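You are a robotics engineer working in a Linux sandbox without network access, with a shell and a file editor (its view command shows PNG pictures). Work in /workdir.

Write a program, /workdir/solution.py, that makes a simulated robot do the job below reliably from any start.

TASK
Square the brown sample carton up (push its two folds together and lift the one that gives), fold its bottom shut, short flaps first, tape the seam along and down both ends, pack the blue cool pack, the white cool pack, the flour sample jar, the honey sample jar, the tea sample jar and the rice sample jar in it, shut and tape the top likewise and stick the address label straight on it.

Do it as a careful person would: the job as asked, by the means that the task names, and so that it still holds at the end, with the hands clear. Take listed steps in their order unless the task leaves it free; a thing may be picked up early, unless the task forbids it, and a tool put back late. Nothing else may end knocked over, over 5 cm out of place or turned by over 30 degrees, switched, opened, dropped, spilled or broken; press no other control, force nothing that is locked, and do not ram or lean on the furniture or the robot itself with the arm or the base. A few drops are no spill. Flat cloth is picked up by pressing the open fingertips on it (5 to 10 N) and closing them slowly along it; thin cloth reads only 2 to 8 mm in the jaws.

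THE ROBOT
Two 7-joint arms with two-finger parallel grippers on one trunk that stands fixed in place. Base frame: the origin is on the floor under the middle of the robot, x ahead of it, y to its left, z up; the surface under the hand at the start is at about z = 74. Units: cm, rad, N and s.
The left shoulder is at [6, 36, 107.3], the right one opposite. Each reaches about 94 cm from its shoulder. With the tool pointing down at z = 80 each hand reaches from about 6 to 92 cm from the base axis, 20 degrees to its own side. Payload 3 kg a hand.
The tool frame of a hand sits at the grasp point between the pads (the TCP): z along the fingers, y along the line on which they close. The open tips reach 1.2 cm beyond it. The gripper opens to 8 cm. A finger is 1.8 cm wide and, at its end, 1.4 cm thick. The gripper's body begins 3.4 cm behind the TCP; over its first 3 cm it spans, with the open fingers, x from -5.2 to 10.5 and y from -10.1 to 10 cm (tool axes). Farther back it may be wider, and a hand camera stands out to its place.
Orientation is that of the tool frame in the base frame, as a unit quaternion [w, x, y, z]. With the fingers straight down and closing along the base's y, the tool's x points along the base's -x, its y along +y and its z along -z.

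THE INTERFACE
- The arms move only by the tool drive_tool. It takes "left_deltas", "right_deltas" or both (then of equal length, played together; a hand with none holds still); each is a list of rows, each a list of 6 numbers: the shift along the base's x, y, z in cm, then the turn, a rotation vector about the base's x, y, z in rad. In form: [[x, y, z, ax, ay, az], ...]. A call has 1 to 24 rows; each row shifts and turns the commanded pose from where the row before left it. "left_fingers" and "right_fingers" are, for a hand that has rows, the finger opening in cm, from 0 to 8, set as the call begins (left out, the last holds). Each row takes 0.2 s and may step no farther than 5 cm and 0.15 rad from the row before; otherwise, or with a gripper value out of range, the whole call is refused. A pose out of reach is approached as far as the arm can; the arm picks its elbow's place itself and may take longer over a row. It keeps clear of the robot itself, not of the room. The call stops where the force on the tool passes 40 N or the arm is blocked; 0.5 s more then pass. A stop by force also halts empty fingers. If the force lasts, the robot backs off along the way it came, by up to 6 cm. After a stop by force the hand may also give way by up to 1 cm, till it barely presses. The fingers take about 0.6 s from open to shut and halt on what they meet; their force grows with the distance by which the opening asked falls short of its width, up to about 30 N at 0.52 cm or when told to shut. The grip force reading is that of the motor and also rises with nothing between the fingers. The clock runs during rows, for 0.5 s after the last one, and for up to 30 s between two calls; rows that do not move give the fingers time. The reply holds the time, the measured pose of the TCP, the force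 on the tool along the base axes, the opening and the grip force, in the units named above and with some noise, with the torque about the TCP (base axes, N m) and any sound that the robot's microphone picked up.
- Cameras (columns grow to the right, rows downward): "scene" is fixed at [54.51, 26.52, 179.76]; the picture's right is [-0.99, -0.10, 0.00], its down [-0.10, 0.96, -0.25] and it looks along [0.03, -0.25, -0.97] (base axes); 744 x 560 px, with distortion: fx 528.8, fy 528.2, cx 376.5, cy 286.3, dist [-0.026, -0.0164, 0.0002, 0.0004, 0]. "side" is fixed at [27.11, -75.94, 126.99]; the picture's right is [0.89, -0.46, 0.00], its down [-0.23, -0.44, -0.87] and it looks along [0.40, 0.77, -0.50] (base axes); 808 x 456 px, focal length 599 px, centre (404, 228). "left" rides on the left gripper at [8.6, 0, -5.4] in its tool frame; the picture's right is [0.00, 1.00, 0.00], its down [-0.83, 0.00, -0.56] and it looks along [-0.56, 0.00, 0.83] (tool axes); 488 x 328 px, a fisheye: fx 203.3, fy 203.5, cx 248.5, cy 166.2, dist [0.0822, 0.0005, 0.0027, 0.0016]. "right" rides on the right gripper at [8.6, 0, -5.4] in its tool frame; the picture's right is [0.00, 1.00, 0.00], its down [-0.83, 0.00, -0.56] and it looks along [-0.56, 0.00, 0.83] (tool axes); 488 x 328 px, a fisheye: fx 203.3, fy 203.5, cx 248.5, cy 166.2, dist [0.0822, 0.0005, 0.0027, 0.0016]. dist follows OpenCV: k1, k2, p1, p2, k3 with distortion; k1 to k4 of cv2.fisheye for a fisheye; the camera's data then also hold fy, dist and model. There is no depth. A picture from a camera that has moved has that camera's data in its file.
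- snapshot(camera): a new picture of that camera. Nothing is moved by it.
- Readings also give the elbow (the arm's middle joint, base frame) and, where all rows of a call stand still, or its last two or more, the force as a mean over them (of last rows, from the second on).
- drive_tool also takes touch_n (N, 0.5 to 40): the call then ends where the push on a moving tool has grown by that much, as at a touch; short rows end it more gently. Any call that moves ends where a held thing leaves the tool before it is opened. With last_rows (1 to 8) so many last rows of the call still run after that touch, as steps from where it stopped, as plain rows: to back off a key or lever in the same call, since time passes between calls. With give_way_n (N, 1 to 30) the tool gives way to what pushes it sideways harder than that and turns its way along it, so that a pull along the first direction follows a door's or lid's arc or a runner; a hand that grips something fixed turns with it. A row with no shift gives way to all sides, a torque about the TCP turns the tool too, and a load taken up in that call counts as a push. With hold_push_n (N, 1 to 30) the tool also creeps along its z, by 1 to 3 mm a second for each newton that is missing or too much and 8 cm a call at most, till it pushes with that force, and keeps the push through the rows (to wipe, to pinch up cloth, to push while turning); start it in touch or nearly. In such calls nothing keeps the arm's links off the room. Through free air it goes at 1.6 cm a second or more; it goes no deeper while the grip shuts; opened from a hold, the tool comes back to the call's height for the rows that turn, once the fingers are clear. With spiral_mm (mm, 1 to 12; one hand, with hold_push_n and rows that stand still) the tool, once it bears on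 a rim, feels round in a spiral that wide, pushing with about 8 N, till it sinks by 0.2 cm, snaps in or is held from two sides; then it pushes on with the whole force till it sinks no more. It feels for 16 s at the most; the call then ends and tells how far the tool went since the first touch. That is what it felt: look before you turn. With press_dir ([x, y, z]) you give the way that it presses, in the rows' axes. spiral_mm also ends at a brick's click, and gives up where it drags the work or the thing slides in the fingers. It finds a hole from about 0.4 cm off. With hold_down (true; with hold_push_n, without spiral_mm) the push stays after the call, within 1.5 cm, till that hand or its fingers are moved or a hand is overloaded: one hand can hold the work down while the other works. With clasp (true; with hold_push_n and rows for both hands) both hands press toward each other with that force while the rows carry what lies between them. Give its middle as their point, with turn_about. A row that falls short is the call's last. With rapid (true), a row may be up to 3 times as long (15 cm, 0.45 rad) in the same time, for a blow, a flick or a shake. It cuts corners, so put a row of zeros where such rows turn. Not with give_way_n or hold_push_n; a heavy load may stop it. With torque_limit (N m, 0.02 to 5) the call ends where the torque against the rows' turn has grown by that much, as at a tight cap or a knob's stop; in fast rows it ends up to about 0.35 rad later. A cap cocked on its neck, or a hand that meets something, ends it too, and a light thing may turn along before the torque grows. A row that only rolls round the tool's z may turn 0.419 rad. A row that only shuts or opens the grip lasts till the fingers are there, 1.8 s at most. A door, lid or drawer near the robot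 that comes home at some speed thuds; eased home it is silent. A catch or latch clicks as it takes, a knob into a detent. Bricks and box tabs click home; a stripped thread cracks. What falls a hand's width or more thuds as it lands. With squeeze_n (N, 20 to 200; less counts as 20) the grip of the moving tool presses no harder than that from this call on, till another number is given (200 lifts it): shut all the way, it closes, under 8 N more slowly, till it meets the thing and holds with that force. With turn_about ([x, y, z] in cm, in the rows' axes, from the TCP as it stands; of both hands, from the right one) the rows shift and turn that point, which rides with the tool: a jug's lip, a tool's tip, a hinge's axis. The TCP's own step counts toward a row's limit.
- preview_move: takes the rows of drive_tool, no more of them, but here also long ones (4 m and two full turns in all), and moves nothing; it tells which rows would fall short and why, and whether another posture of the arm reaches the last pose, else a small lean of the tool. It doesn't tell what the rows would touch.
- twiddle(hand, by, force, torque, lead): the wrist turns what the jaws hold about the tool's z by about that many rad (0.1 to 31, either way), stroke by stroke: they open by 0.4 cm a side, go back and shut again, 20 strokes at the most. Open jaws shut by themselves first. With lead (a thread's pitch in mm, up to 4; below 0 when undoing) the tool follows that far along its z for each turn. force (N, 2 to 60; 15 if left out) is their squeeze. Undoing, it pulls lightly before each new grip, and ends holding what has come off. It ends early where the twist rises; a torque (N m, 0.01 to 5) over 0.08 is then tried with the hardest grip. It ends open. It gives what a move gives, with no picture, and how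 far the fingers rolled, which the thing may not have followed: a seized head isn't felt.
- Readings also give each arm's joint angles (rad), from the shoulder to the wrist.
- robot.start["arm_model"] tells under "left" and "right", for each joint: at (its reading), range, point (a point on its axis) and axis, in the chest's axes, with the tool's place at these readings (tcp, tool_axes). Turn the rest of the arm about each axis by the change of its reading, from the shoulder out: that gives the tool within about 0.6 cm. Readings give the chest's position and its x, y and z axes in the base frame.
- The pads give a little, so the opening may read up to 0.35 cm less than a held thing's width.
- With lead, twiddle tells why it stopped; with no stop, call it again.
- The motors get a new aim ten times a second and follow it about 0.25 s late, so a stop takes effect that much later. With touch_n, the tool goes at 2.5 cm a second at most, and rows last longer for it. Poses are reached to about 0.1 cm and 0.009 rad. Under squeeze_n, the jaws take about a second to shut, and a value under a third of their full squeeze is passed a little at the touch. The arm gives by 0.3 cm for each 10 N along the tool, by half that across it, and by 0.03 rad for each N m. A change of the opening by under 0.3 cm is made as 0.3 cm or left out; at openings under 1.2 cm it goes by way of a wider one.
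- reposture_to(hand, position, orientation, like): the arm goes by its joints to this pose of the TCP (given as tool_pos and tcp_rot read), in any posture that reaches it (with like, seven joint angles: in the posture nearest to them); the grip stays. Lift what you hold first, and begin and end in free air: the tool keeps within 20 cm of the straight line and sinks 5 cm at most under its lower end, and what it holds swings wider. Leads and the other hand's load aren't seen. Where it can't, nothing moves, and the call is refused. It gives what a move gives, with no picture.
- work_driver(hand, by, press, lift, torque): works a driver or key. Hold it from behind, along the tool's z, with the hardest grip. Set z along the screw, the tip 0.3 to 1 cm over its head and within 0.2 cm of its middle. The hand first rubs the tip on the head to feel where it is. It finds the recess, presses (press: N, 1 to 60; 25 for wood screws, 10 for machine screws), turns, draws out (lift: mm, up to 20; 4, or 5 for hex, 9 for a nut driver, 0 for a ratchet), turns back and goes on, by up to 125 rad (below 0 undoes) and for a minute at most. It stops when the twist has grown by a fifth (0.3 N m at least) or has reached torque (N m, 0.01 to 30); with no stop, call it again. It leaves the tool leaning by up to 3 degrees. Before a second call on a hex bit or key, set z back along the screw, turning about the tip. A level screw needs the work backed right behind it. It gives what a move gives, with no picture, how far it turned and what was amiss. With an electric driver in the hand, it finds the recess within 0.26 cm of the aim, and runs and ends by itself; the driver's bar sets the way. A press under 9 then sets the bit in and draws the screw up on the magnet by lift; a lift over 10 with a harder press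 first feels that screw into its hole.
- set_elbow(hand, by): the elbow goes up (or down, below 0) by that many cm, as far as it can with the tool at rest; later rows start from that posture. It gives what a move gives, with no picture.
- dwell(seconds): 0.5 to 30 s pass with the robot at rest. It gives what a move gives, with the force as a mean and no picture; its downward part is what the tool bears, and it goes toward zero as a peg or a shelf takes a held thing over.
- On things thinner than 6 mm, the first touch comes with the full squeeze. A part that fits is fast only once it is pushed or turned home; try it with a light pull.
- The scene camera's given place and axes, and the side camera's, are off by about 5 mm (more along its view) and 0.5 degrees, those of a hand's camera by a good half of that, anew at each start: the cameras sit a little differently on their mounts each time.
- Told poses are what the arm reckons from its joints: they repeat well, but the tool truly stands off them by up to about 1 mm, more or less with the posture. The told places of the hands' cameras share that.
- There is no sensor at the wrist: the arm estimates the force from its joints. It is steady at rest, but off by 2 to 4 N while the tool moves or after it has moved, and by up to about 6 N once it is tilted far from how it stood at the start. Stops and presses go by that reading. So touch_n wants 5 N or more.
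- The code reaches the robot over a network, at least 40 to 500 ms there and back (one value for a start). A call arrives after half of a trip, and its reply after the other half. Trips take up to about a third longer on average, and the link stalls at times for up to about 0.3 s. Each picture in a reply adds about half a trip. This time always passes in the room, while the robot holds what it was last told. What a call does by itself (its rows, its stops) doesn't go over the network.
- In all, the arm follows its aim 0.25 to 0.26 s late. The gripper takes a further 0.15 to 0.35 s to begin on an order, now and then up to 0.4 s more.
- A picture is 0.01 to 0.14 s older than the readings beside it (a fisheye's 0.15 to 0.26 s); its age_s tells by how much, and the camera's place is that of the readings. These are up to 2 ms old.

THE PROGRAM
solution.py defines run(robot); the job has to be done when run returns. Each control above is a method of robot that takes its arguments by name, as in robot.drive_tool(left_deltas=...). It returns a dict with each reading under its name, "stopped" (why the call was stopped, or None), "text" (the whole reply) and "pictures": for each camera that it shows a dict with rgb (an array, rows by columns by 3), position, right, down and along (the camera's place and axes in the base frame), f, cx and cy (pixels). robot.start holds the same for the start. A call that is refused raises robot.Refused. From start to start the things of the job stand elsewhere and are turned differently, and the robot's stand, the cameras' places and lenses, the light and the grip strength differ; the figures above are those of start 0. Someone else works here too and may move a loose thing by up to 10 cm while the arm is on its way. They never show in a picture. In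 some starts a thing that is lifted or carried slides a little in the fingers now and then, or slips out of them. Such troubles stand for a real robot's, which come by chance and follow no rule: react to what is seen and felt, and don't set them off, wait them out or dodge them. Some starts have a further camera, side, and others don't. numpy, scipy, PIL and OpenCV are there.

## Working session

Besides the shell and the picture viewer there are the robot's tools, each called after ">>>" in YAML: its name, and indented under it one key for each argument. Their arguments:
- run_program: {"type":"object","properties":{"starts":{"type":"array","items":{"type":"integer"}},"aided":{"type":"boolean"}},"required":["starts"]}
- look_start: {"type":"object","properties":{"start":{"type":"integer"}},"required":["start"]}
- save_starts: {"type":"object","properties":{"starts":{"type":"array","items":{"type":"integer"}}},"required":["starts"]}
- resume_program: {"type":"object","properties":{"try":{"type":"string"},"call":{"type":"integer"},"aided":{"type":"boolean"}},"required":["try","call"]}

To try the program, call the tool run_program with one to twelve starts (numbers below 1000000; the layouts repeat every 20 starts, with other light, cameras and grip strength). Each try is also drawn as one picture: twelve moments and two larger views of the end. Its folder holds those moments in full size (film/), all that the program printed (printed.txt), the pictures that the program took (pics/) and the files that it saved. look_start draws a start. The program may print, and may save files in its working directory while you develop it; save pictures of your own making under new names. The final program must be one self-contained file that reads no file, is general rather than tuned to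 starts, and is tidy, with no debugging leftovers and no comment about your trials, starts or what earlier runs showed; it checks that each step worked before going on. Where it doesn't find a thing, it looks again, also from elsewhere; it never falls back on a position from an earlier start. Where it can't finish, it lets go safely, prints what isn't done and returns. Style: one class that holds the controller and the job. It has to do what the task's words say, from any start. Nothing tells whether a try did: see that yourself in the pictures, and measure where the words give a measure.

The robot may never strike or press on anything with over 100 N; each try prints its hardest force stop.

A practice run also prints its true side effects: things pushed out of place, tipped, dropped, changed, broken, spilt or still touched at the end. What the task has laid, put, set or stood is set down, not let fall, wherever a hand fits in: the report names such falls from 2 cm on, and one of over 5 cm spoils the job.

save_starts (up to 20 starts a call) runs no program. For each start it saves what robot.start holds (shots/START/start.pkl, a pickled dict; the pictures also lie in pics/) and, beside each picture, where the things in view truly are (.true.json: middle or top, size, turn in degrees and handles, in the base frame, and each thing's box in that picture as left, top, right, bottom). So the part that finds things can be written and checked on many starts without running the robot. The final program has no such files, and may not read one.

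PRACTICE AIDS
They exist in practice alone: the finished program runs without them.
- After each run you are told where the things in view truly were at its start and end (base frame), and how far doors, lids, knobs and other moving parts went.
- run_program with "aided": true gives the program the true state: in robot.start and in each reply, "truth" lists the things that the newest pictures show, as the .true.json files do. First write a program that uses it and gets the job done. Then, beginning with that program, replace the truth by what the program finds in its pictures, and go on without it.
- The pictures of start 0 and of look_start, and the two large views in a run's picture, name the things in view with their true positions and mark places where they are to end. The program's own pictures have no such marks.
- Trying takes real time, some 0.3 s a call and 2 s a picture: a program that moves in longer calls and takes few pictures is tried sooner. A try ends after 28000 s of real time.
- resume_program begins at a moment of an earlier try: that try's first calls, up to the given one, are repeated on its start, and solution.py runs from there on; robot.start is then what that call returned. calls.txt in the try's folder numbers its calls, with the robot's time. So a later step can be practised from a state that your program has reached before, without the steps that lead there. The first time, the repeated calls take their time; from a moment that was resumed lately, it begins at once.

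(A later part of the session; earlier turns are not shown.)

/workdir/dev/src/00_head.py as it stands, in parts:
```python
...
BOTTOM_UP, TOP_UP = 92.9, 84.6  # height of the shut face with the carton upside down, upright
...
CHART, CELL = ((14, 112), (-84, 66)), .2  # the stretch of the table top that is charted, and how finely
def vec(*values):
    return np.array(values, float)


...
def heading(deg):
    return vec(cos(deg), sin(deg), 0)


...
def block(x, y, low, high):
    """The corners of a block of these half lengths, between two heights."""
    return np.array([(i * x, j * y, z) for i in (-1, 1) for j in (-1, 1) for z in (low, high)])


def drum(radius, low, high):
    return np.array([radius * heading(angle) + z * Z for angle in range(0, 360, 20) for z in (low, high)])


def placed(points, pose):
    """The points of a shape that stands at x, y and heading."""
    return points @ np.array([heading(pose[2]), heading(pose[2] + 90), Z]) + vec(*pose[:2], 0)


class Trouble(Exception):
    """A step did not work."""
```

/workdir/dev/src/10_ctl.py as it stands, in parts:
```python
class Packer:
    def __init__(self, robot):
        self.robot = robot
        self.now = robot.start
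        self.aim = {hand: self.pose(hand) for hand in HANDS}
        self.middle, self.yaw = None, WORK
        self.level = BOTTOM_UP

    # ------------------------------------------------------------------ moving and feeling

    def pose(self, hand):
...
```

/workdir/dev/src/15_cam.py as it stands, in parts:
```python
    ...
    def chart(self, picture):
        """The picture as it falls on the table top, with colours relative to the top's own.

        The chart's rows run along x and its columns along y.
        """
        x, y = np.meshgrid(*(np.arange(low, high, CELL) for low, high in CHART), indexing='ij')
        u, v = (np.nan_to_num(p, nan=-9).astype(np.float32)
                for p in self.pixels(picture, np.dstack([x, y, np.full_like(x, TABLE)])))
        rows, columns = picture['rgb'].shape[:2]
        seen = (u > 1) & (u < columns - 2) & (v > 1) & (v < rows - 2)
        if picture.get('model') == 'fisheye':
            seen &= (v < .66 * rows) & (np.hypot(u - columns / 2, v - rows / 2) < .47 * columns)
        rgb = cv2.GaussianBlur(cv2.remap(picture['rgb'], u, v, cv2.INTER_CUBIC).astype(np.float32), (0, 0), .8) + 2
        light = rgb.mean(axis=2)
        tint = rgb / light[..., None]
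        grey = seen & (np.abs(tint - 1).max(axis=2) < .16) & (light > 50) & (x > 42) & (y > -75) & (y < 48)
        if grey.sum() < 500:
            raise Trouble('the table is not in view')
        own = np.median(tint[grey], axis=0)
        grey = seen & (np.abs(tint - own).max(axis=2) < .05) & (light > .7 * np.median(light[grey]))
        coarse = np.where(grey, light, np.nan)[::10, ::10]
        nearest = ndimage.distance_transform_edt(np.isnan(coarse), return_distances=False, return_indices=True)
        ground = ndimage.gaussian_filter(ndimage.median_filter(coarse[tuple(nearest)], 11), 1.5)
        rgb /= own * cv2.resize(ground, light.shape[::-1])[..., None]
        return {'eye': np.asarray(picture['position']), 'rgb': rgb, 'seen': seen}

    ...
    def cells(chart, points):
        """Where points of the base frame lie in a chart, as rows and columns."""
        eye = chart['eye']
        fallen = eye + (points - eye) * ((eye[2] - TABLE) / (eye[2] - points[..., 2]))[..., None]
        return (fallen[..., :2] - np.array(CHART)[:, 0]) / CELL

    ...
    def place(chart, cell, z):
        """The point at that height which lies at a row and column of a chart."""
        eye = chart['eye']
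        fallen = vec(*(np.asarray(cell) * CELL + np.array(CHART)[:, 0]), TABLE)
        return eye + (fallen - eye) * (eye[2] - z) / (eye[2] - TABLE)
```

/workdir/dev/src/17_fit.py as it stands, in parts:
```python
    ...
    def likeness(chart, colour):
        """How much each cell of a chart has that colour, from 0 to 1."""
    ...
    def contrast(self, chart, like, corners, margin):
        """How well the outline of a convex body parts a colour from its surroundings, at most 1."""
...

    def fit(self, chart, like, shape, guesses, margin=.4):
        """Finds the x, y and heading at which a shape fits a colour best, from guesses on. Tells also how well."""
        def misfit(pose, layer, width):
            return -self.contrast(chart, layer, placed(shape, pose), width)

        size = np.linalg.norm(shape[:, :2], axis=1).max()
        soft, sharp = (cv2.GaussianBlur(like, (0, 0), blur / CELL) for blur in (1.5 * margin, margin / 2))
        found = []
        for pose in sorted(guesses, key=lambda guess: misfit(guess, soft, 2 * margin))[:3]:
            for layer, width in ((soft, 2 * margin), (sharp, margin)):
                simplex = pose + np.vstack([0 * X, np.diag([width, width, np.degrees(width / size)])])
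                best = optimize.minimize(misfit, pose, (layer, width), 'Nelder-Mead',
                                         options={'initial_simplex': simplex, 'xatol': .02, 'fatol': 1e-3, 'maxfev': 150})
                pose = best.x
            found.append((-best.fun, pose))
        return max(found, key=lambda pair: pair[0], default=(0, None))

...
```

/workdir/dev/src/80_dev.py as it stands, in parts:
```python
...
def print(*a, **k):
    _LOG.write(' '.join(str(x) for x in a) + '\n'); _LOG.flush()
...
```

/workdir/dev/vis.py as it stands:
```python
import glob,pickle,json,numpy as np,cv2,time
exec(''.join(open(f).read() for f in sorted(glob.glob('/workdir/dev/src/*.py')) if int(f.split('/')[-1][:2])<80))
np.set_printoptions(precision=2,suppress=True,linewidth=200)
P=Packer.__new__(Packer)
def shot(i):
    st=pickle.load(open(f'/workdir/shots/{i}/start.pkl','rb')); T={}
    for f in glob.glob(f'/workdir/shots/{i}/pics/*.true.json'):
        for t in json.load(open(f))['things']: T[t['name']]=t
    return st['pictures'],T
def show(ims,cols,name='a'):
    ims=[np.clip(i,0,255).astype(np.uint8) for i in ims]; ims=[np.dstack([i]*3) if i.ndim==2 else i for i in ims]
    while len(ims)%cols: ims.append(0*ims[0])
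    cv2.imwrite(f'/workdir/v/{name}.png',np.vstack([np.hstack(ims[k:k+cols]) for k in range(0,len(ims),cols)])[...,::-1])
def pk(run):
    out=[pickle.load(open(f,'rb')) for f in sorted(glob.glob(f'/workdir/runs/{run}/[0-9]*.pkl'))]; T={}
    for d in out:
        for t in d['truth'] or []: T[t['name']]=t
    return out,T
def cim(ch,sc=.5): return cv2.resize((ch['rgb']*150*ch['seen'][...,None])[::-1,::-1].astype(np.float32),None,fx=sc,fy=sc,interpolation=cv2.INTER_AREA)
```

View /workdir/v/a.png

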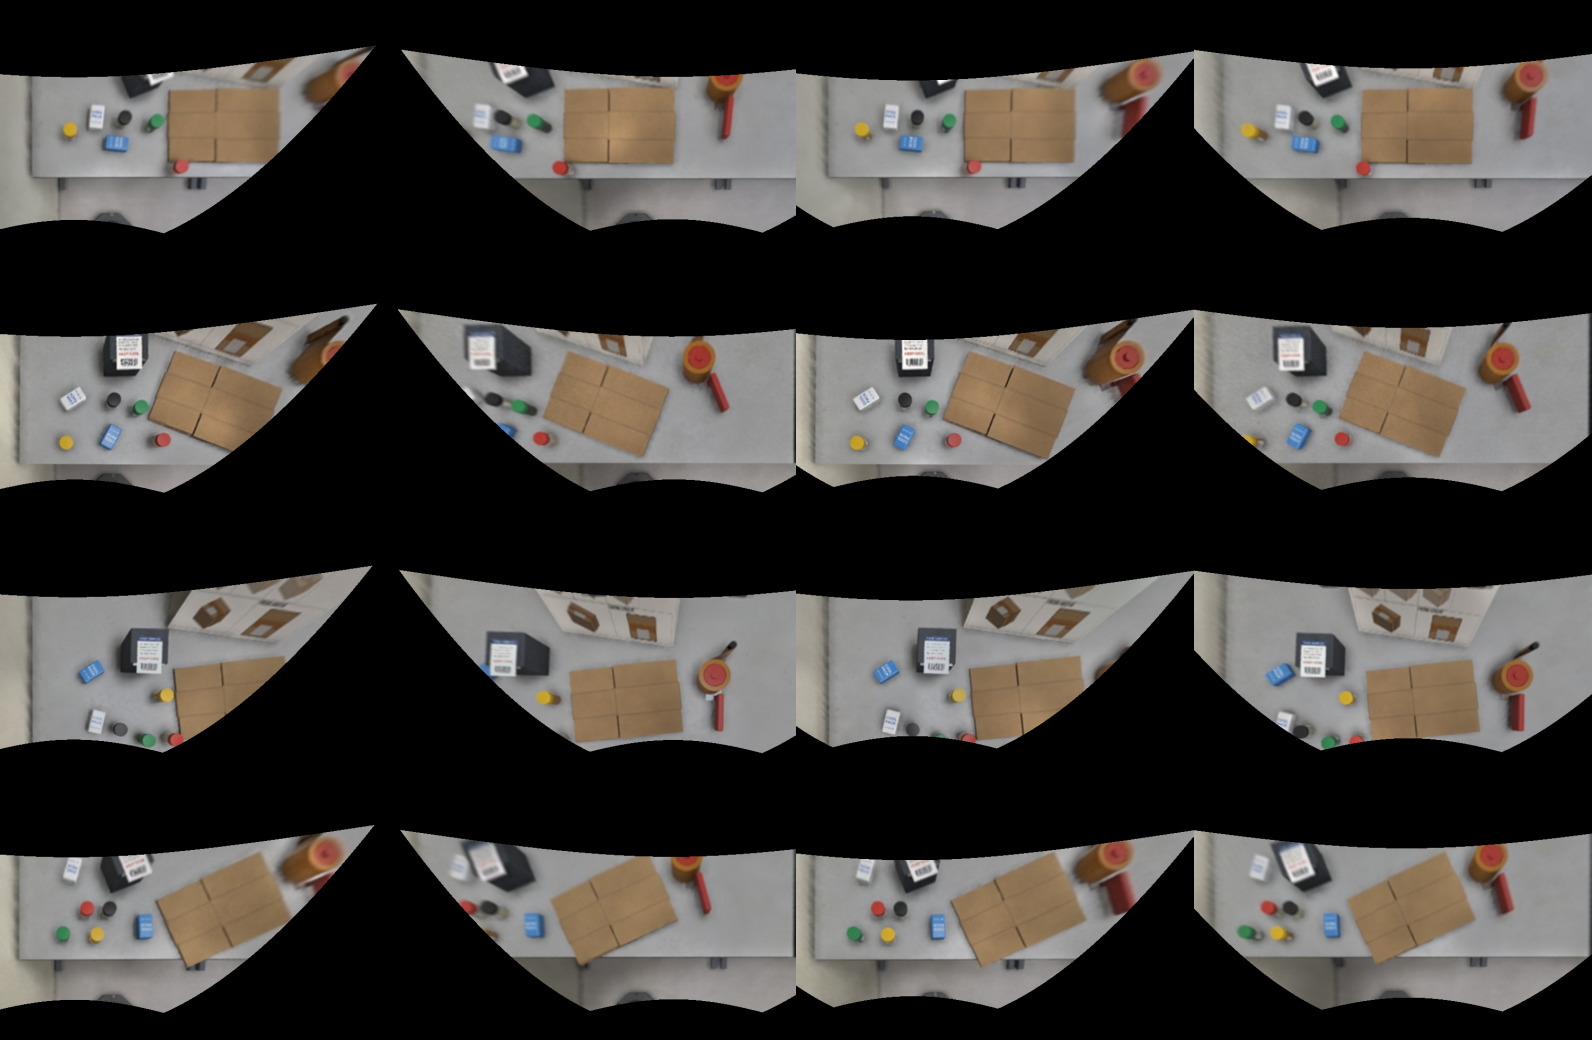

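```bash
cd /workdir/dev; python3 - <<'EOF'
s=open('src/17_fit.py').read()
a=s.index('    def fit(self')
s=s[:a]+'''    def fit(self, chart, like, parts, guesses, margin=.4):
        """Finds the x, y and heading at which convex parts fit a colour best, from guesses on. Tells also how well."""
        def misfit(pose, layer, width):
            return -np.mean([self.contrast(chart, layer, placed(part, pose), width) for part in parts])

        size = np.linalg.norm(np.vstack(parts)[:, :2], axis=1).max()
        coarse = max(2 * margin, size / 12)
        soft, sharp = (cv2.GaussianBlur(like, (0, 0), blur / CELL) for blur in (.75 * coarse, margin / 2))
        found = []
        for pose in sorted(guesses, key=lambda guess: misfit(guess, soft, coarse))[:4]:
            for layer, width in ((soft, coarse), (sharp, margin)):
                simplex = pose + np.vstack([0 * X, np.diag([width, width, np.degrees(width / size)])])
                best = optimize.minimize(misfit, pose, (layer, width), 'Nelder-Mead', options={
                    'initial_simplex': simplex, 'xatol': .02, 'fatol': 1e-3, 'maxfev': 150})
                pose = best.x
            found.append((-best.fun, pose))
        return max(found, key=lambda pair: pair[0], default=(0, None))

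    def patches(self, chart, like, part):
        """The middles of the most marked patches of a colour that are about as large as a part."""
        small, radius = like[::2, ::2], np.ptp(part[:, :2], axis=0).mean() / 2
        inner, outer = (cv2.GaussianBlur(small, (0, 0), k * radius / CELL / 2) for k in (.5, 1.1))
        relief = inner - outer
        peaks = np.argwhere((relief == ndimage.maximum_filter(relief, int(radius / CELL / 2))) & (relief > .06))
        peaks = peaks[np.argsort(-relief[tuple(peaks.T)])[:6]]
        return [self.place(chart, 2 * peak, part[:, 2].mean()) for peak in peaks]

    def blank(self, chart, like, corners):
        hull = cv2.convexHull(np.round(self.cells(chart, corners)[:, ::-1]).astype(np.int32))
        cv2.fillConvexPoly(like, hull, 0)

    def sight(self, chart, name):
        """How well a thing shows in a chart, and its x, y and heading."""
        colour, parts, headings = THINGS[name]
        like = self.likeness(chart, colour)
        for other, body in (('label', FEEDER), ('tape gun', GUN)):
            if other != name and other in self.places:
                self.blank(chart, like, placed(body, self.places[other]))
        middles = [p for p in self.patches(chart, like, parts[0]) if p[0] > self.edge - 1]
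        if name == 'label':
            dark = cv2.blur(self.likeness(chart, 'black'), (75, 75))
            middles = [p for p in middles if dark[tuple(self.cells(chart, p).round().astype(int))] > .2]
        score, pose = self.fit(chart, like, parts, [vec(*p[:2], yaw) for p in middles for yaw in headings])
        if name in ('label', 'flat carton') and score:
            pose[2] = (pose[2] + 90) % 180 - 90
        return score, pose

    def measure_table(self, charts):
        """Finds the table's near edge and the foot of whatever stands at its back."""
        x, y = (np.arange(low, high, CELL) for low, high in CHART)
        edges, feet = [(.06, CHART[0][0])], [CHART[0][1]]
        for chart in charts:
            rgb = cv2.GaussianBlur(chart['rgb'], (0, 0), 2)
            seen = ndimage.binary_erosion(chart['seen'], iterations=8)
            step = np.linalg.norm(np.roll(rgb, 3, axis=0) - np.roll(rgb, -3, axis=0), axis=2)
            edges += [(np.percentile(step[row, seen[row]], 30), x[row]) for row in np.flatnonzero(x < 55)
                      if seen[row].sum() > 350]
            warm = ((rgb[..., 0] - rgb[..., 2]) / rgb.mean(axis=2) > .06).astype(np.float32) * seen
            for name, body in (('flat carton', block(15.5, 22.5, 74, 75)), ('tape gun', GUN), ('label', FEEDER)):
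                self.blank(chart, warm, placed(body, self.places[name]))
            warm = cv2.erode(warm, np.ones((10, 25), np.uint8))[:, (y > -32) & (y < -2)].any(axis=1)
            feet += list(x[warm & (x > self.places['flat carton'][0])][:1] - 1)
        self.edge, self.back = max(edges)[1], min(feet)
'''
open('src/17_fit.py','w').write(s)
s=open('src/00_head.py').read()
s=s.replace("class Trouble(",'''LID, PACK = [drum(2.3, 76.9, 78.1)], [block(4.25, 2.5, 75, 76.4)]
THINGS = {  # colour, the convex parts of that colour, the headings to try
    'flat carton': ('brown', [block(13.6, 20.55, 74.2, 75)], range(0, 180, 15)),
    'tape gun': ('red', [drum(3.3, 79.8, 79.8), block(6.25, 1.1, 75.2, 78.6) - (12.8, 2.83, 0)], range(0, 360, 10)),
    'label': ('white', [block(4.95, 3.8, 81.5, 81.5)], range(0, 180, 20)),
    'blue cool pack': ('blue', PACK, range(0, 180, 20)),
    'white cool pack': ('white', PACK, range(0, 180, 20)),
    'flour sample jar': ('red', LID, [0]),
    'honey sample jar': ('yellow', LID, [0]),
    'tea sample jar': ('green', LID, [0]),
    'rice sample jar': ('black', LID, [0]),
}
FEEDER = np.vstack([block(6.3, 6.3, 74, 81.5) + 3.35 * X, block(5.2, 4.1, 81.5, 81.5)])
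GUN = np.vstack([drum(5.8, 74, 80), block(15.8, 1.8, 74, 80) - (3.7, 4.4, 0)])


class Trouble(''')
open('src/00_head.py','w').write(s)
s=open('src/15_cam.py').read()
s=s.replace("(x > 42)","(x > self.edge)")
open('src/15_cam.py','w').write(s)
s=open('src/10_ctl.py').read()
s=s.replace("        self.level = BOTTOM_UP\n","        self.level = BOTTOM_UP\n        self.places = {}\n        self.edge, self.back = 25, None\n")
open('src/10_ctl.py','w').write(s)
EOF
cat > v1.py <<'EOF'
exec(open('vis.py').read())
def truth(T,n):
    if n=='flat carton':
        t=T['brown sample carton']; return vec(*(vec(*t['centre'])+8.5*heading(t['yaw']))[:2],t['yaw']+90)
    if n=='tape gun':
        t=T['red tape gun']; return vec(*placed(vec(3.52,1.02,0),[*t['centre'][:2],t['yaw']])[:2],t['yaw'])
    if n=='label':
        t=T['address label']; return vec(*(vec(*t['centre'])-.75*heading(t['yaw']+90))[:2],t['yaw']+90)
    t=T[n]; return vec(*t['centre'][:2],t['yaw']+90)
if __name__=='__main__':
  for i in (0,3,4,5,6,10,11,15):
    D,T=pk(f'038_start{i}'); P.edge=25; P.places={}; print(i); C=[P.chart(d['pic']) for d in D]
    for n in THINGS:
        out=f'   {n[:9]:9}'; best=(0,None)
        for k in ((1,2,4,6) if n in('flat carton','tape gun') else (0,2,3,5)):
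            sc,p=P.sight(C[k],n); best=max(best,(sc,p),key=lambda a:a[0])
            if p is None: out+=' |  -'; continue
            e=p-truth(T,n); out+=f' | {sc:.2f} '+(f'{e[0]:.1f},{e[1]:.1f}'+(f',{(e[2]+90)%180-90:.0f}' if 'jar' not in n else '') if np.linalg.norm(e[:2])<4 else f'XX{p[0]:.0f},{p[1]:.0f}')
        P.places[n]=best[1]; print(out)
    P.measure_table([C[1],C[4]]); print('   edge',P.edge,'back',P.back, T.get('leaflet',{}).get('centre'),T.get('leaflet',{}).get('yaw'))
EOF
python3 v1.py
```

```text
0
   flat cart | 0.63 -0.1,-0.0,1 | 0.75 -0.1,-0.1,1 | 0.67 -0.2,-0.1,1 | 0.59 -0.1,0.6,1
   tape gun  | 0.47 -1.1,-0.1,-2 | 0.47 0.4,0.8,2 | 0.35 0.0,0.5,0 | 0.39 XX58,-58
   label     | 0.42 -1.1,-1.4,86 | 0.50 2.7,1.0,-1 |  - |  -
   blue cool | 0.74 -0.3,0.3,-0 | 0.85 -0.2,-0.0,-0 | 0.79 -0.3,-0.0,-0 | 0.74 -0.4,0.5,-0
   white coo | 0.61 0.6,-0.1,-0 | 0.78 -0.2,-0.1,1 | 0.59 0.5,-0.2,1 | 0.76 0.9,-0.2,-1
   flour sam | 0.65 0.3,0.5 | 0.62 -0.2,0.0 | 0.69 0.2,0.3 | 0.66 0.2,0.6
   honey sam | 0.76 -0.2,0.0 | 0.83 -0.1,0.1 | 0.75 -0.2,-0.2 | 0.78 -0.3,0.1
   tea sampl | 0.56 -0.3,0.3 | 0.55 -0.2,-0.1 | 0.63 -0.2,0.1 | 0.55 -0.2,0.4
   rice samp | 0.72 -0.4,0.4 | 0.71 -0.1,0.1 | 0.75 -0.3,0.1 | 0.75 -0.4,0.5
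   edge 44.79999999999989 back 80.39999999999976 None None
3
   flat cart | 0.64 0.2,0.0,1 | 0.74 -0.5,-1.0,-2 | 0.71 0.3,0.0,0 | 0.58 -0.0,0.7,0
   tape gun  | 0.47 0.6,0.8,-0 | 0.41 0.1,-1.2,-2 | 0.42 0.6,1.1,0 | 0.49 0.6,0.8,1
   label     | 0.50 3.0,-0.7,1 | 0.49 2.8,-1.2,-1 | 0.51 3.0,-0.5,-0 |  -
   blue cool | 0.83 -0.3,-0.3,0 | 0.82 0.4,-1.0,-0 | 0.86 -0.3,-0.4,0 | 0.83 -0.2,-0.3,0
   white coo | 0.65 0.2,-0.5,0 | 0.58 0.2,-1.2,-2 | 0.66 -0.0,-0.4,1 | 0.61 0.7,-0.7,-1
   flour sam | 0.69 0.0,-0.6 | 0.84 -0.0,-0.8 | 0.72 -0.1,-0.4 | 0.70 0.1,-0.7
   honey sam | 0.56 -0.1,-0.5 | 0.80 0.1,-0.8 | 0.67 -0.2,-0.3 | 0.63 0.0,-0.5
   tea sampl | 0.61 0.1,-0.5 | 0.80 0.0,-0.9 | 0.70 -0.1,-0.4 | 0.60 0.1,-0.6
   rice samp | 0.73 -0.3,-0.3 | 0.82 0.4,-0.9 | 0.82 -0.3,-0.2 | 0.70 -0.2,-0.3
   edge 30.59999999999994 back 112 None None
4
   flat cart | 0.57 0.4,0.1,-0 | 0.62 -0.6,0.9,0 | 0.58 0.3,0.2,0 | 0.61 0.3,0.3,1
   tape gun  | 0.45 0.6,0.2,-1 | 0.49 0.0,2.3,0 | 0.45 0.3,0.8,-0 | 0.50 -0.7,-0.1,1
   label     | 0.76 3.3,-0.8,-0 | 0.48 2.5,0.9,2 | 0.66 3.1,-0.5,-1 |  -
   blue cool | 0.83 -0.3,-0.6,0 | 0.18 XX51,24 | 0.87 -0.3,-0.5,-0 | 0.84 -0.4,-0.5,-0
   white coo | 0.56 0.0,-0.8,1 | 0.70 -0.7,0.5,1 | 0.58 0.5,-0.3,-1 | 0.48 0.4,-0.4,-2
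   flour sam | 0.79 -0.2,-0.9 | 0.58 -0.4,0.8 | 0.73 -0.3,-0.5 | 0.84 -0.2,-0.9
   honey sam | 0.83 -0.1,-0.4 |  - | 0.86 -0.2,-0.3 | 0.84 -0.2,-0.3
   tea sampl | 0.75 -0.2,-0.9 | 0.50 -0.6,0.8 | 0.78 -0.2,-0.5 | 0.78 -0.2,-0.9
   rice samp | 0.72 -0.1,-0.8 | 0.69 -0.6,0.8 | 0.80 -0.2,-0.5 | 0.76 -0.2,-0.6
   edge 35.39999999999992 back 73.59999999999978 None None
5
   flat cart | 0.62 -0.1,0.1,1 | 0.79 -0.4,0.1,0 | 0.69 -0.1,0.1,1 | 0.63 0.2,0.8,0
   tape gun  | 0.49 0.2,0.7,0 | 0.45 0.6,0.7,1 | 0.48 0.2,1.1,0 | 0.52 0.4,0.4,-0
   label     | 0.64 3.1,-0.3,1 | 0.52 2.2,0.2,1 | 0.73 3.2,-0.3,-1 | 0.46 -1.1,0.7,88
   blue cool | 0.79 0.0,0.0,1 | 0.86 -1.0,-0.2,1 | 0.85 0.1,-0.2,-0 | 0.78 0.1,0.1,-0
   white coo | 0.50 0.5,-0.7,1 | 0.63 -1.3,0.1,1 | 0.57 0.6,0.1,-2 | 0.49 0.6,-0.8,0
   flour sam | 0.72 -0.1,-0.1 | 0.80 -0.8,-0.1 | 0.65 0.1,-0.0 | 0.77 -0.0,-0.1
   honey sam | 0.72 -0.2,-0.3 | 0.82 -0.9,0.3 | 0.78 -0.0,-0.4 | 0.02 XX48,-8
   tea sampl | 0.65 -0.1,-0.1 | 0.71 -0.8,0.0 | 0.60 -0.0,0.1 | 0.67 0.0,-0.1
   rice samp | 0.34 XX50,13 | 0.67 -1.0,0.2 | 0.58 0.1,-0.2 | 0.39 XX50,14
   edge 34.99999999999993 back 112 None None
6
   flat cart | 0.51 -0.5,0.8,-1 | 0.55 0.6,0.2,1 | 0.53 -0.8,1.1,1 | 0.68 -0.8,0.7,1
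   tape gun  | 0.44 -0.2,0.9,-1 | 0.12 XX30,2 | 0.46 -0.1,1.9,-0 | 0.58 -0.3,0.5,-1
   label     | 0.50 3.2,-0.1,0 | 0.50 3.1,0.7,2 | 0.48 3.3,-0.2,0 | 0.47 3.3,-0.1,0
   blue cool | 0.82 0.1,-0.1,1 | 0.85 -0.1,0.5,1 | 0.83 0.1,-0.4,0 | 0.80 0.1,-0.1,1
   white coo | 0.52 0.4,-0.1,-0 | 0.55 XX68,-56 | 0.69 0.3,-0.4,-1 | 0.53 0.2,0.2,-1
   flour sam | 0.82 0.4,-0.2 | 0.80 0.2,0.3 | 0.62 0.3,-0.1 |  -
   honey sam | 0.61 0.3,-0.0 | 0.78 0.2,0.5 | 0.59 0.3,0.0 | 0.61 0.3,-0.2
   tea sampl | 0.59 0.3,0.1 | 0.80 0.1,0.4 | 0.17 0.5,0.4 | 0.08 0.9,2.1
   rice samp | 0.64 0.4,-0.0 | 0.74 0.2,0.4 | 0.64 0.5,-0.1 | 0.70 0.5,0.1
   edge 14 back 65.59999999999981 None None
10
   flat cart | 0.60 -0.3,0.1,1 | 0.76 -0.0,0.2,-0 | 0.72 -0.2,-0.1,1 | 0.61 -0.4,1.1,1
   tape gun  | 0.45 0.5,-0.0,-1 | 0.40 0.4,0.5,1 | 0.44 0.0,0.3,1 | 0.60 0.4,0.4,0
   label     | 0.63 3.3,-0.2,-1 | 0.50 3.0,0.1,0 | 0.67 3.2,-0.2,0 |  -
   blue cool | 0.79 0.4,-0.3,-0 | 0.86 0.2,0.1,-0 | 0.82 0.3,-0.6,1 | 0.78 0.4,-0.2,-0
   white coo | 0.53 0.2,-0.6,1 | 0.67 0.2,0.0,0 | 0.58 0.1,-0.6,3 | 0.47 0.8,-0.3,-2
   flour sam | 0.61 0.6,-0.3 | 0.83 0.1,0.3 | 0.64 0.5,-0.3 | 0.68 0.6,-0.2
   honey sam | 0.57 0.4,-0.2 | 0.83 0.1,0.2 | 0.75 0.4,-0.4 | 0.63 0.4,-0.1
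   tea sampl | 0.48 0.7,-0.2 | 0.64 0.1,0.3 | 0.54 0.6,-0.2 | 0.58 0.6,-0.4
   rice samp | 0.35 XX30,22 | 0.54 0.1,0.2 | 0.45 0.2,-0.3 | 0.37 XX39,7
   edge 34.59999999999992 back 112 None None
11
   flat cart | 0.61 -0.2,-0.6,0 | 0.65 0.8,-0.1,1 | 0.67 -0.3,-0.4,0 | 0.59 -0.1,0.3,1
   tape gun  | 0.48 0.0,0.0,-2 | 0.38 1.5,0.9,-1 | 0.47 -0.3,0.6,-1 | 0.58 0.1,0.2,-0
   label     | 0.49 2.7,0.3,1 | 0.50 3.4,0.1,1 | 0.49 2.8,0.2,1 |  -
   blue cool | 0.85 -0.3,0.1,-0 | 0.31 0.6,-0.5,-2 | 0.84 -0.1,-0.0,-0 | 0.85 -0.1,0.1,-0
   white coo | 0.48 -0.0,0.2,-6 | 0.69 0.4,-0.2,-0 | 0.64 0.4,0.3,-1 | 0.41 0.2,0.5,-2
   flour sam | 0.81 -0.2,0.1 | 0.67 0.8,-0.1 | 0.73 -0.1,0.2 | 0.30 -0.3,0.4
   honey sam | 0.62 -0.3,0.3 | 0.74 0.6,-0.1 | 0.64 -0.1,0.3 | 0.73 -0.1,0.3
   tea sampl | 0.67 -0.3,0.2 | 0.66 0.6,-0.0 | 0.59 -0.1,0.3 | 0.74 -0.1,0.2
   rice samp | 0.71 -0.3,0.1 | 0.74 0.5,-0.2 | 0.77 -0.2,0.2 | 0.76 -0.1,0.2
   edge 14 back 112 None None
15
   flat cart | 0.49 0.2,-0.1,2 | 0.70 -0.5,1.1,1 | 0.57 0.4,-0.4,1 | 0.49 0.1,0.1,2
   tape gun  | 0.40 -0.9,-0.2,3 | 0.47 0.1,1.5,-1 | 0.40 -0.4,0.5,0 | 0.21 XX61,-50
   label     | 0.86 -0.2,-0.9,0 | 0.46 1.9,1.8,-2 | 0.75 -0.3,-0.5,1 |  -
   blue cool | 0.77 -0.7,-0.8,-0 | 0.87 -0.7,0.7,0 | 0.82 -0.7,-0.6,-0 | 0.77 -0.5,-0.8,1
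   white coo | 0.83 0.6,-0.9,1 | 0.63 -0.9,0.7,0 | 0.61 0.7,-0.1,0 | 0.40 XX47,7
   flour sam | 0.80 -0.5,-0.5 | 0.88 -0.8,0.7 | 0.83 -0.5,-0.3 | 0.84 -0.2,-0.6
   honey sam | 0.66 -0.7,-0.6 | 0.85 -0.7,0.6 | 0.81 -0.7,-0.4 | 0.71 -0.4,-0.7
   tea sampl | 0.81 -0.7,-0.5 | 0.85 -0.9,0.6 | 0.81 -0.8,-0.3 | 0.84 -0.5,-0.4
   rice samp | 0.70 -0.4,-0.7 | 0.76 -0.7,0.7 | 0.75 -0.5,-0.5 | 0.72 -0.2,-0.8
   edge 45.19999999999989 back 112 None None
```

```bash
cd /workdir/dev; ls; ls src; wc -l src/*; cat b; cat src/00_head.py src/10_ctl.py
```

```text
b
cam.py
e1.py
e2.py
e3.py
e4.py
e5.py
e6.py
e7.py
f1.py
g1.py
g2.py
hdr.py
kin.py
lay.py
lg
lgs
lib0.py
mk.sh
mont.py
p1.py
p2.py
p2lib.py
p3.py
p3lib.py
p4.py
p5.py
p6.py
p7.py
src
t.py
t_ik.py
v1.py
v2.py
vis.py
vw.py
x9.py
xs.py
zf.py
00_head.py
10_ctl.py
15_cam.py
17_fit.py
30_work.py
40_pack.py
60_job.py
80_dev.py
82_truth.py
89_run.py
   94 src/00_head.py
  122 src/10_ctl.py
   62 src/15_cam.py
   97 src/17_fit.py
  285 src/30_work.py
   60 src/40_pack.py
   20 src/60_job.py
   69 src/80_dev.py
   16 src/82_truth.py
    2 src/89_run.py
  827 total
#!/usr/bin/env python3
"""build solution.py: ./b [final] [notruth] [from=RUN:STAGE] [until=STAGE] [check=a,b] [x=extra.py]"""
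import sys, glob, base64, pickle, py_compile
a = dict((x.split('=', 1) + [1])[:2] for x in sys.argv[1:])
fs = sorted(glob.glob('/workdir/dev/src/*.py')); num = lambda f: int(f.split('/')[-1][:2])
src = ''.join(open(f).read() for f in fs if num(f) < 80)
if 'final' in a: src = src.rstrip() + '\n\n\ndef run(robot):\n    Packer(robot).run()\n'
else:
    cfg = {k: a[k] for k in ('until',) if k in a}; cfg['check'] = a.get('check', '').split(',')
    if 'budget' in a: cfg['budget'] = int(a['budget'])
    if 'from' in a:
        r, st = a['from'].split(':'); d = glob.glob(f'/workdir/runs/{r}*')[0]; raw = open(f'{d}/state_{st}.pkl', 'rb').read()
        cfg['state'] = base64.b64encode(raw).decode(); print('resume', d.split('/')[-1], 'call', pickle.loads(raw).get('n', 0))
    src += f'\nCFG = {cfg!r}\n' + open('/workdir/dev/src/80_dev.py').read()
    if 'notruth' not in a: src += open('/workdir/dev/src/82_truth.py').read()
    if 'x' in a: src += open('/workdir/dev/' + a['x']).read()
    src += open('/workdir/dev/src/89_run.py').read()
open('/workdir/solution.py', 'w').write(src); py_compile.compile('/workdir/solution.py', doraise=True)
"""Erects a flat carton, tapes its bottom, packs it, tapes its top and labels it. Units: cm, degrees, N."""
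import cv2
import numpy as np
from scipy import ndimage, optimize
from scipy.spatial.transform import Rotation

X, Y, Z = np.eye(3)
HANDS = ('left', 'right')
TABLE = 74.0
LONG, SHORT = 12.2, 8.7         # from the carton's middle to the middle of an end wall, of a side wall
CARD, FLAP = .35, 8.6           # the card's thickness, a flap's length
BOTTOM_UP, TOP_UP = 92.9, 84.6  # height of the shut face with the carton upside down, upright
WORK, TAPE = 90, 20             # heading of the carton's long axis for packing, for taping
PACKING = (('blue cool pack', -1, 1), ('white cool pack', -1, -1), ('flour sample jar', 1, 1),
           ('honey sample jar', 1, -1), ('tea sample jar', 1, 0), ('rice sample jar', -1, 0))  # thing, lane, end
TINTS = {'brown': ((.26, .01, -.27), 16), 'orange': ((.52, 0, -.52), 12), 'red': ((.7, -.32, -.38), 12),
         'yellow': ((.47, .2, -.67), 9), 'green': ((-.36, .44, -.08), 22), 'blue': ((-.3, -.02, .32), 20)}
CHART, CELL = ((14, 112), (-84, 66)), .2  # the stretch of the table top that is charted, and how finely


def vec(*values):
    return np.array(values, float)


def unit(v):
    return np.asarray(v, float) / np.linalg.norm(v)


def sin(deg):
    return np.sin(np.radians(deg))


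def cos(deg):
    return np.cos(np.radians(deg))


def rot(axis, deg):
    return Rotation.from_rotvec(unit(axis) * np.radians(deg)).as_matrix()


def heading(deg):
    return vec(cos(deg), sin(deg), 0)


def bearing(v):
    return float(np.degrees(np.arctan2(v[1], v[0])))


def frame(z, x):
    """The tool's axes with the fingers along z and the camera's side toward x."""
    z = unit(z)
    x = unit(x - z * (x @ z))
    return np.column_stack([x, np.cross(z, x), z])


def leaning(side, deg, camera):
    """The tool's axes with the fingers down and the wrist leaning toward a side."""
    return frame(-Z * cos(deg) - side * sin(deg), camera)


def block(x, y, low, high):
    """The corners of a block of these half lengths, between two heights."""
    return np.array([(i * x, j * y, z) for i in (-1, 1) for j in (-1, 1) for z in (low, high)])


def drum(radius, low, high):
    return np.array([radius * heading(angle) + z * Z for angle in range(0, 360, 20) for z in (low, high)])


def placed(points, pose):
    """The points of a shape that stands at x, y and heading."""
    return points @ np.array([heading(pose[2]), heading(pose[2] + 90), Z]) + vec(*pose[:2], 0)


LID, PACK = [drum(2.3, 76.9, 78.1)], [block(4.25, 2.5, 75, 76.4)]
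THINGS = {  # colour, the convex parts of that colour, the headings to try
    'flat carton': ('brown', [block(13.6, 20.55, 74.2, 75)], range(0, 180, 15)),
    'tape gun': ('red', [drum(3.3, 79.8, 79.8), block(6.25, 1.1, 75.2, 78.6) - (12.8, 2.83, 0)], range(0, 360, 10)),
    'label': ('white', [block(4.95, 3.8, 81.5, 81.5)], range(0, 180, 20)),
    'blue cool pack': ('blue', PACK, range(0, 180, 20)),
    'white cool pack': ('white', PACK, range(0, 180, 20)),
    'flour sample jar': ('red', LID, [0]),
    'honey sample jar': ('yellow', LID, [0]),
    'tea sample jar': ('green', LID, [0]),
    'rice sample jar': ('black', LID, [0]),
}
FEEDER = np.vstack([block(6.3, 6.3, 74, 81.5) + 3.35 * X, block(5.2, 4.1, 81.5, 81.5)])
GUN = np.vstack([drum(5.8, 74, 80), block(15.8, 1.8, 74, 80) - (3.7, 4.4, 0)])


class Trouble(Exception):
    """A step did not work."""


class Packer:
    def __init__(self, robot):
        self.robot = robot
        self.now = robot.start
        self.aim = {hand: self.pose(hand) for hand in HANDS}
        self.middle, self.yaw = None, WORK
        self.level = BOTTOM_UP
        self.places = {}
        self.edge, self.back = 25, None

    # ------------------------------------------------------------------ moving and feeling

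    def pose(self, hand):
        w, x, y, z = self.now[hand + '_tcp_rot']
        return vec(*self.now[hand + '_tool_pos']), Rotation.from_quat([x, y, z, w]).as_matrix()

    def force(self, hand):
        return vec(*self.now[hand + '_force'])

    def width(self, hand):
        return self.now[hand + '_gripper_width']

    def call(self, name, **args):
        reply = getattr(self.robot, name)(**args)
        if 'left_tool_pos' in reply:
            self.now = reply
        return reply

    def move(self, left=None, right=None, step=4., turn=.14, grip=None, **options):
        """Drives the hands through equally many poses; None in a pose keeps that part. Tells whether a touch ended it."""
        paths = {hand: path for hand, path in zip(HANDS, (left, right)) if path}
        rows, ends = {hand: [] for hand in paths}, {hand: [] for hand in paths}
        last = dict(self.aim)
        for poses in zip(*paths.values()):
            legs = {}
            for hand, (p, axes) in zip(paths, poses):
                p0, axes0 = last[hand]
                last[hand] = (p0 if p is None else p, axes0 if axes is None else axes)
                legs[hand] = (p0, axes0, last[hand][0] - p0, Rotation.from_matrix(last[hand][1] @ axes0.T).as_rotvec())
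            count = max(1, *(int(np.ceil(max(np.linalg.norm(shift) / step, np.linalg.norm(spin) / turn) - 1e-6))
                             for _, _, shift, spin in legs.values()))
            for hand, (p0, axes0, shift, spin) in legs.items():
                for k in range(1, count + 1):
                    rows[hand].append((np.r_[shift, spin] / count).tolist())
                    ends[hand].append((p0 + shift * k / count,
                                       Rotation.from_rotvec(spin * k / count).as_matrix() @ axes0))
        fingers = {hand + '_fingers': float(width) for hand, width in (grip or {}).items()}
        for first in range(0, len(next(iter(rows.values()))), 24):
            reply = self.call('drive_tool', **{hand + '_deltas': rows[hand][first:first + 24] for hand in paths},
                              **fingers, **options)
            for hand in paths:
                self.aim[hand] = ends[hand][first:first + 24][-1]
            short = 'out of reach' in reply['text'] and any(
                np.linalg.norm(self.aim[hand][0] - self.pose(hand)[0]) > .6 for hand in paths)
            if reply['stopped'] or 'out of reach' in reply['text']:
                self.aim.update({hand: self.pose(hand) for hand in paths})
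            if reply['stopped'] and 'touch_n' in options and 'limit' not in reply['stopped']:
                return True
            if reply['stopped'] or short:
                raise Trouble(reply['stopped'] or 'a pose is out of reach')
        return False

    def go(self, hand, *poses, width=None, **options):
        return self.move(**{hand: poses}, grip=None if width is None else {hand: width}, **options)

    def shift(self, hand, by, **options):
        return self.go(hand, (self.aim[hand][0] + by, None), **options)

    def both(self, poses, **options):
        return self.move([pair[0] for pair in poses], [pair[1] for pair in poses], **options)

    def grip(self, hand, width, **options):
        self.go(hand, *[(None, None)] * 4, width=width, **options)
        return self.width(hand)

    def wait(self, seconds):
        self.call('dwell', seconds=seconds)

    def press(self, hand, way, newtons, reach, stiffness=45., rest=None):
        """Moves along a way in short steps till the hand pushes that hard. Tells whether it does."""
        rest = self.force(hand) if rest is None else rest
        gone = 0
        for _ in range(int(reach / .15) + 1):
            lacking = newtons + (self.force(hand) - rest) @ way
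            if lacking < 1 or gone >= reach:
                break
            step = float(np.clip(lacking / stiffness, .08, .4))
            self.go(hand, (self.aim[hand][0] + step * way, None), (None, None))
            gone += step
        return newtons + (self.force(hand) - rest) @ way < 1

    def retire(self, *hands):
        """Lifts hands clear and takes them to the side, fingers down."""
        paths = {}
        for hand in hands:
            p, side = self.aim[hand][0], 1 if hand == 'left' else -1
            high = max(p[2], 110)
            paths[hand] = [(vec(p[0], p[1], high), None), (vec(45, 38 * side, 110), frame(-Z, -X))]
        self.move(**paths)
        for hand in hands:
            joints = self.now[hand + '_joint angles']
            if max(abs(joints[2]), abs(joints[4])) > .4:
                p, axes = self.aim[hand]
                self.call('reposture_to', hand=hand, position=p.tolist(), like=[0, -.4, 0, 2.4, 0, 1.1, 0],
                          orientation=np.roll(Rotation.from_matrix(axes).as_quat(), 1).tolist())
                self.aim[hand] = self.pose(hand)

    # ------------------------------------------------------------------ the carton's frame

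    @property
    def along(self):
        """The carton's long axis, toward its left or far end."""
        return heading(self.yaw)

    @property
    def across(self):
        """The carton's short axis, toward its near or left side."""
        return heading(self.yaw + 90)

    def at(self, along, across, z):
        return vec(*self.middle[:2], z) + along * self.along + across * self.across
```

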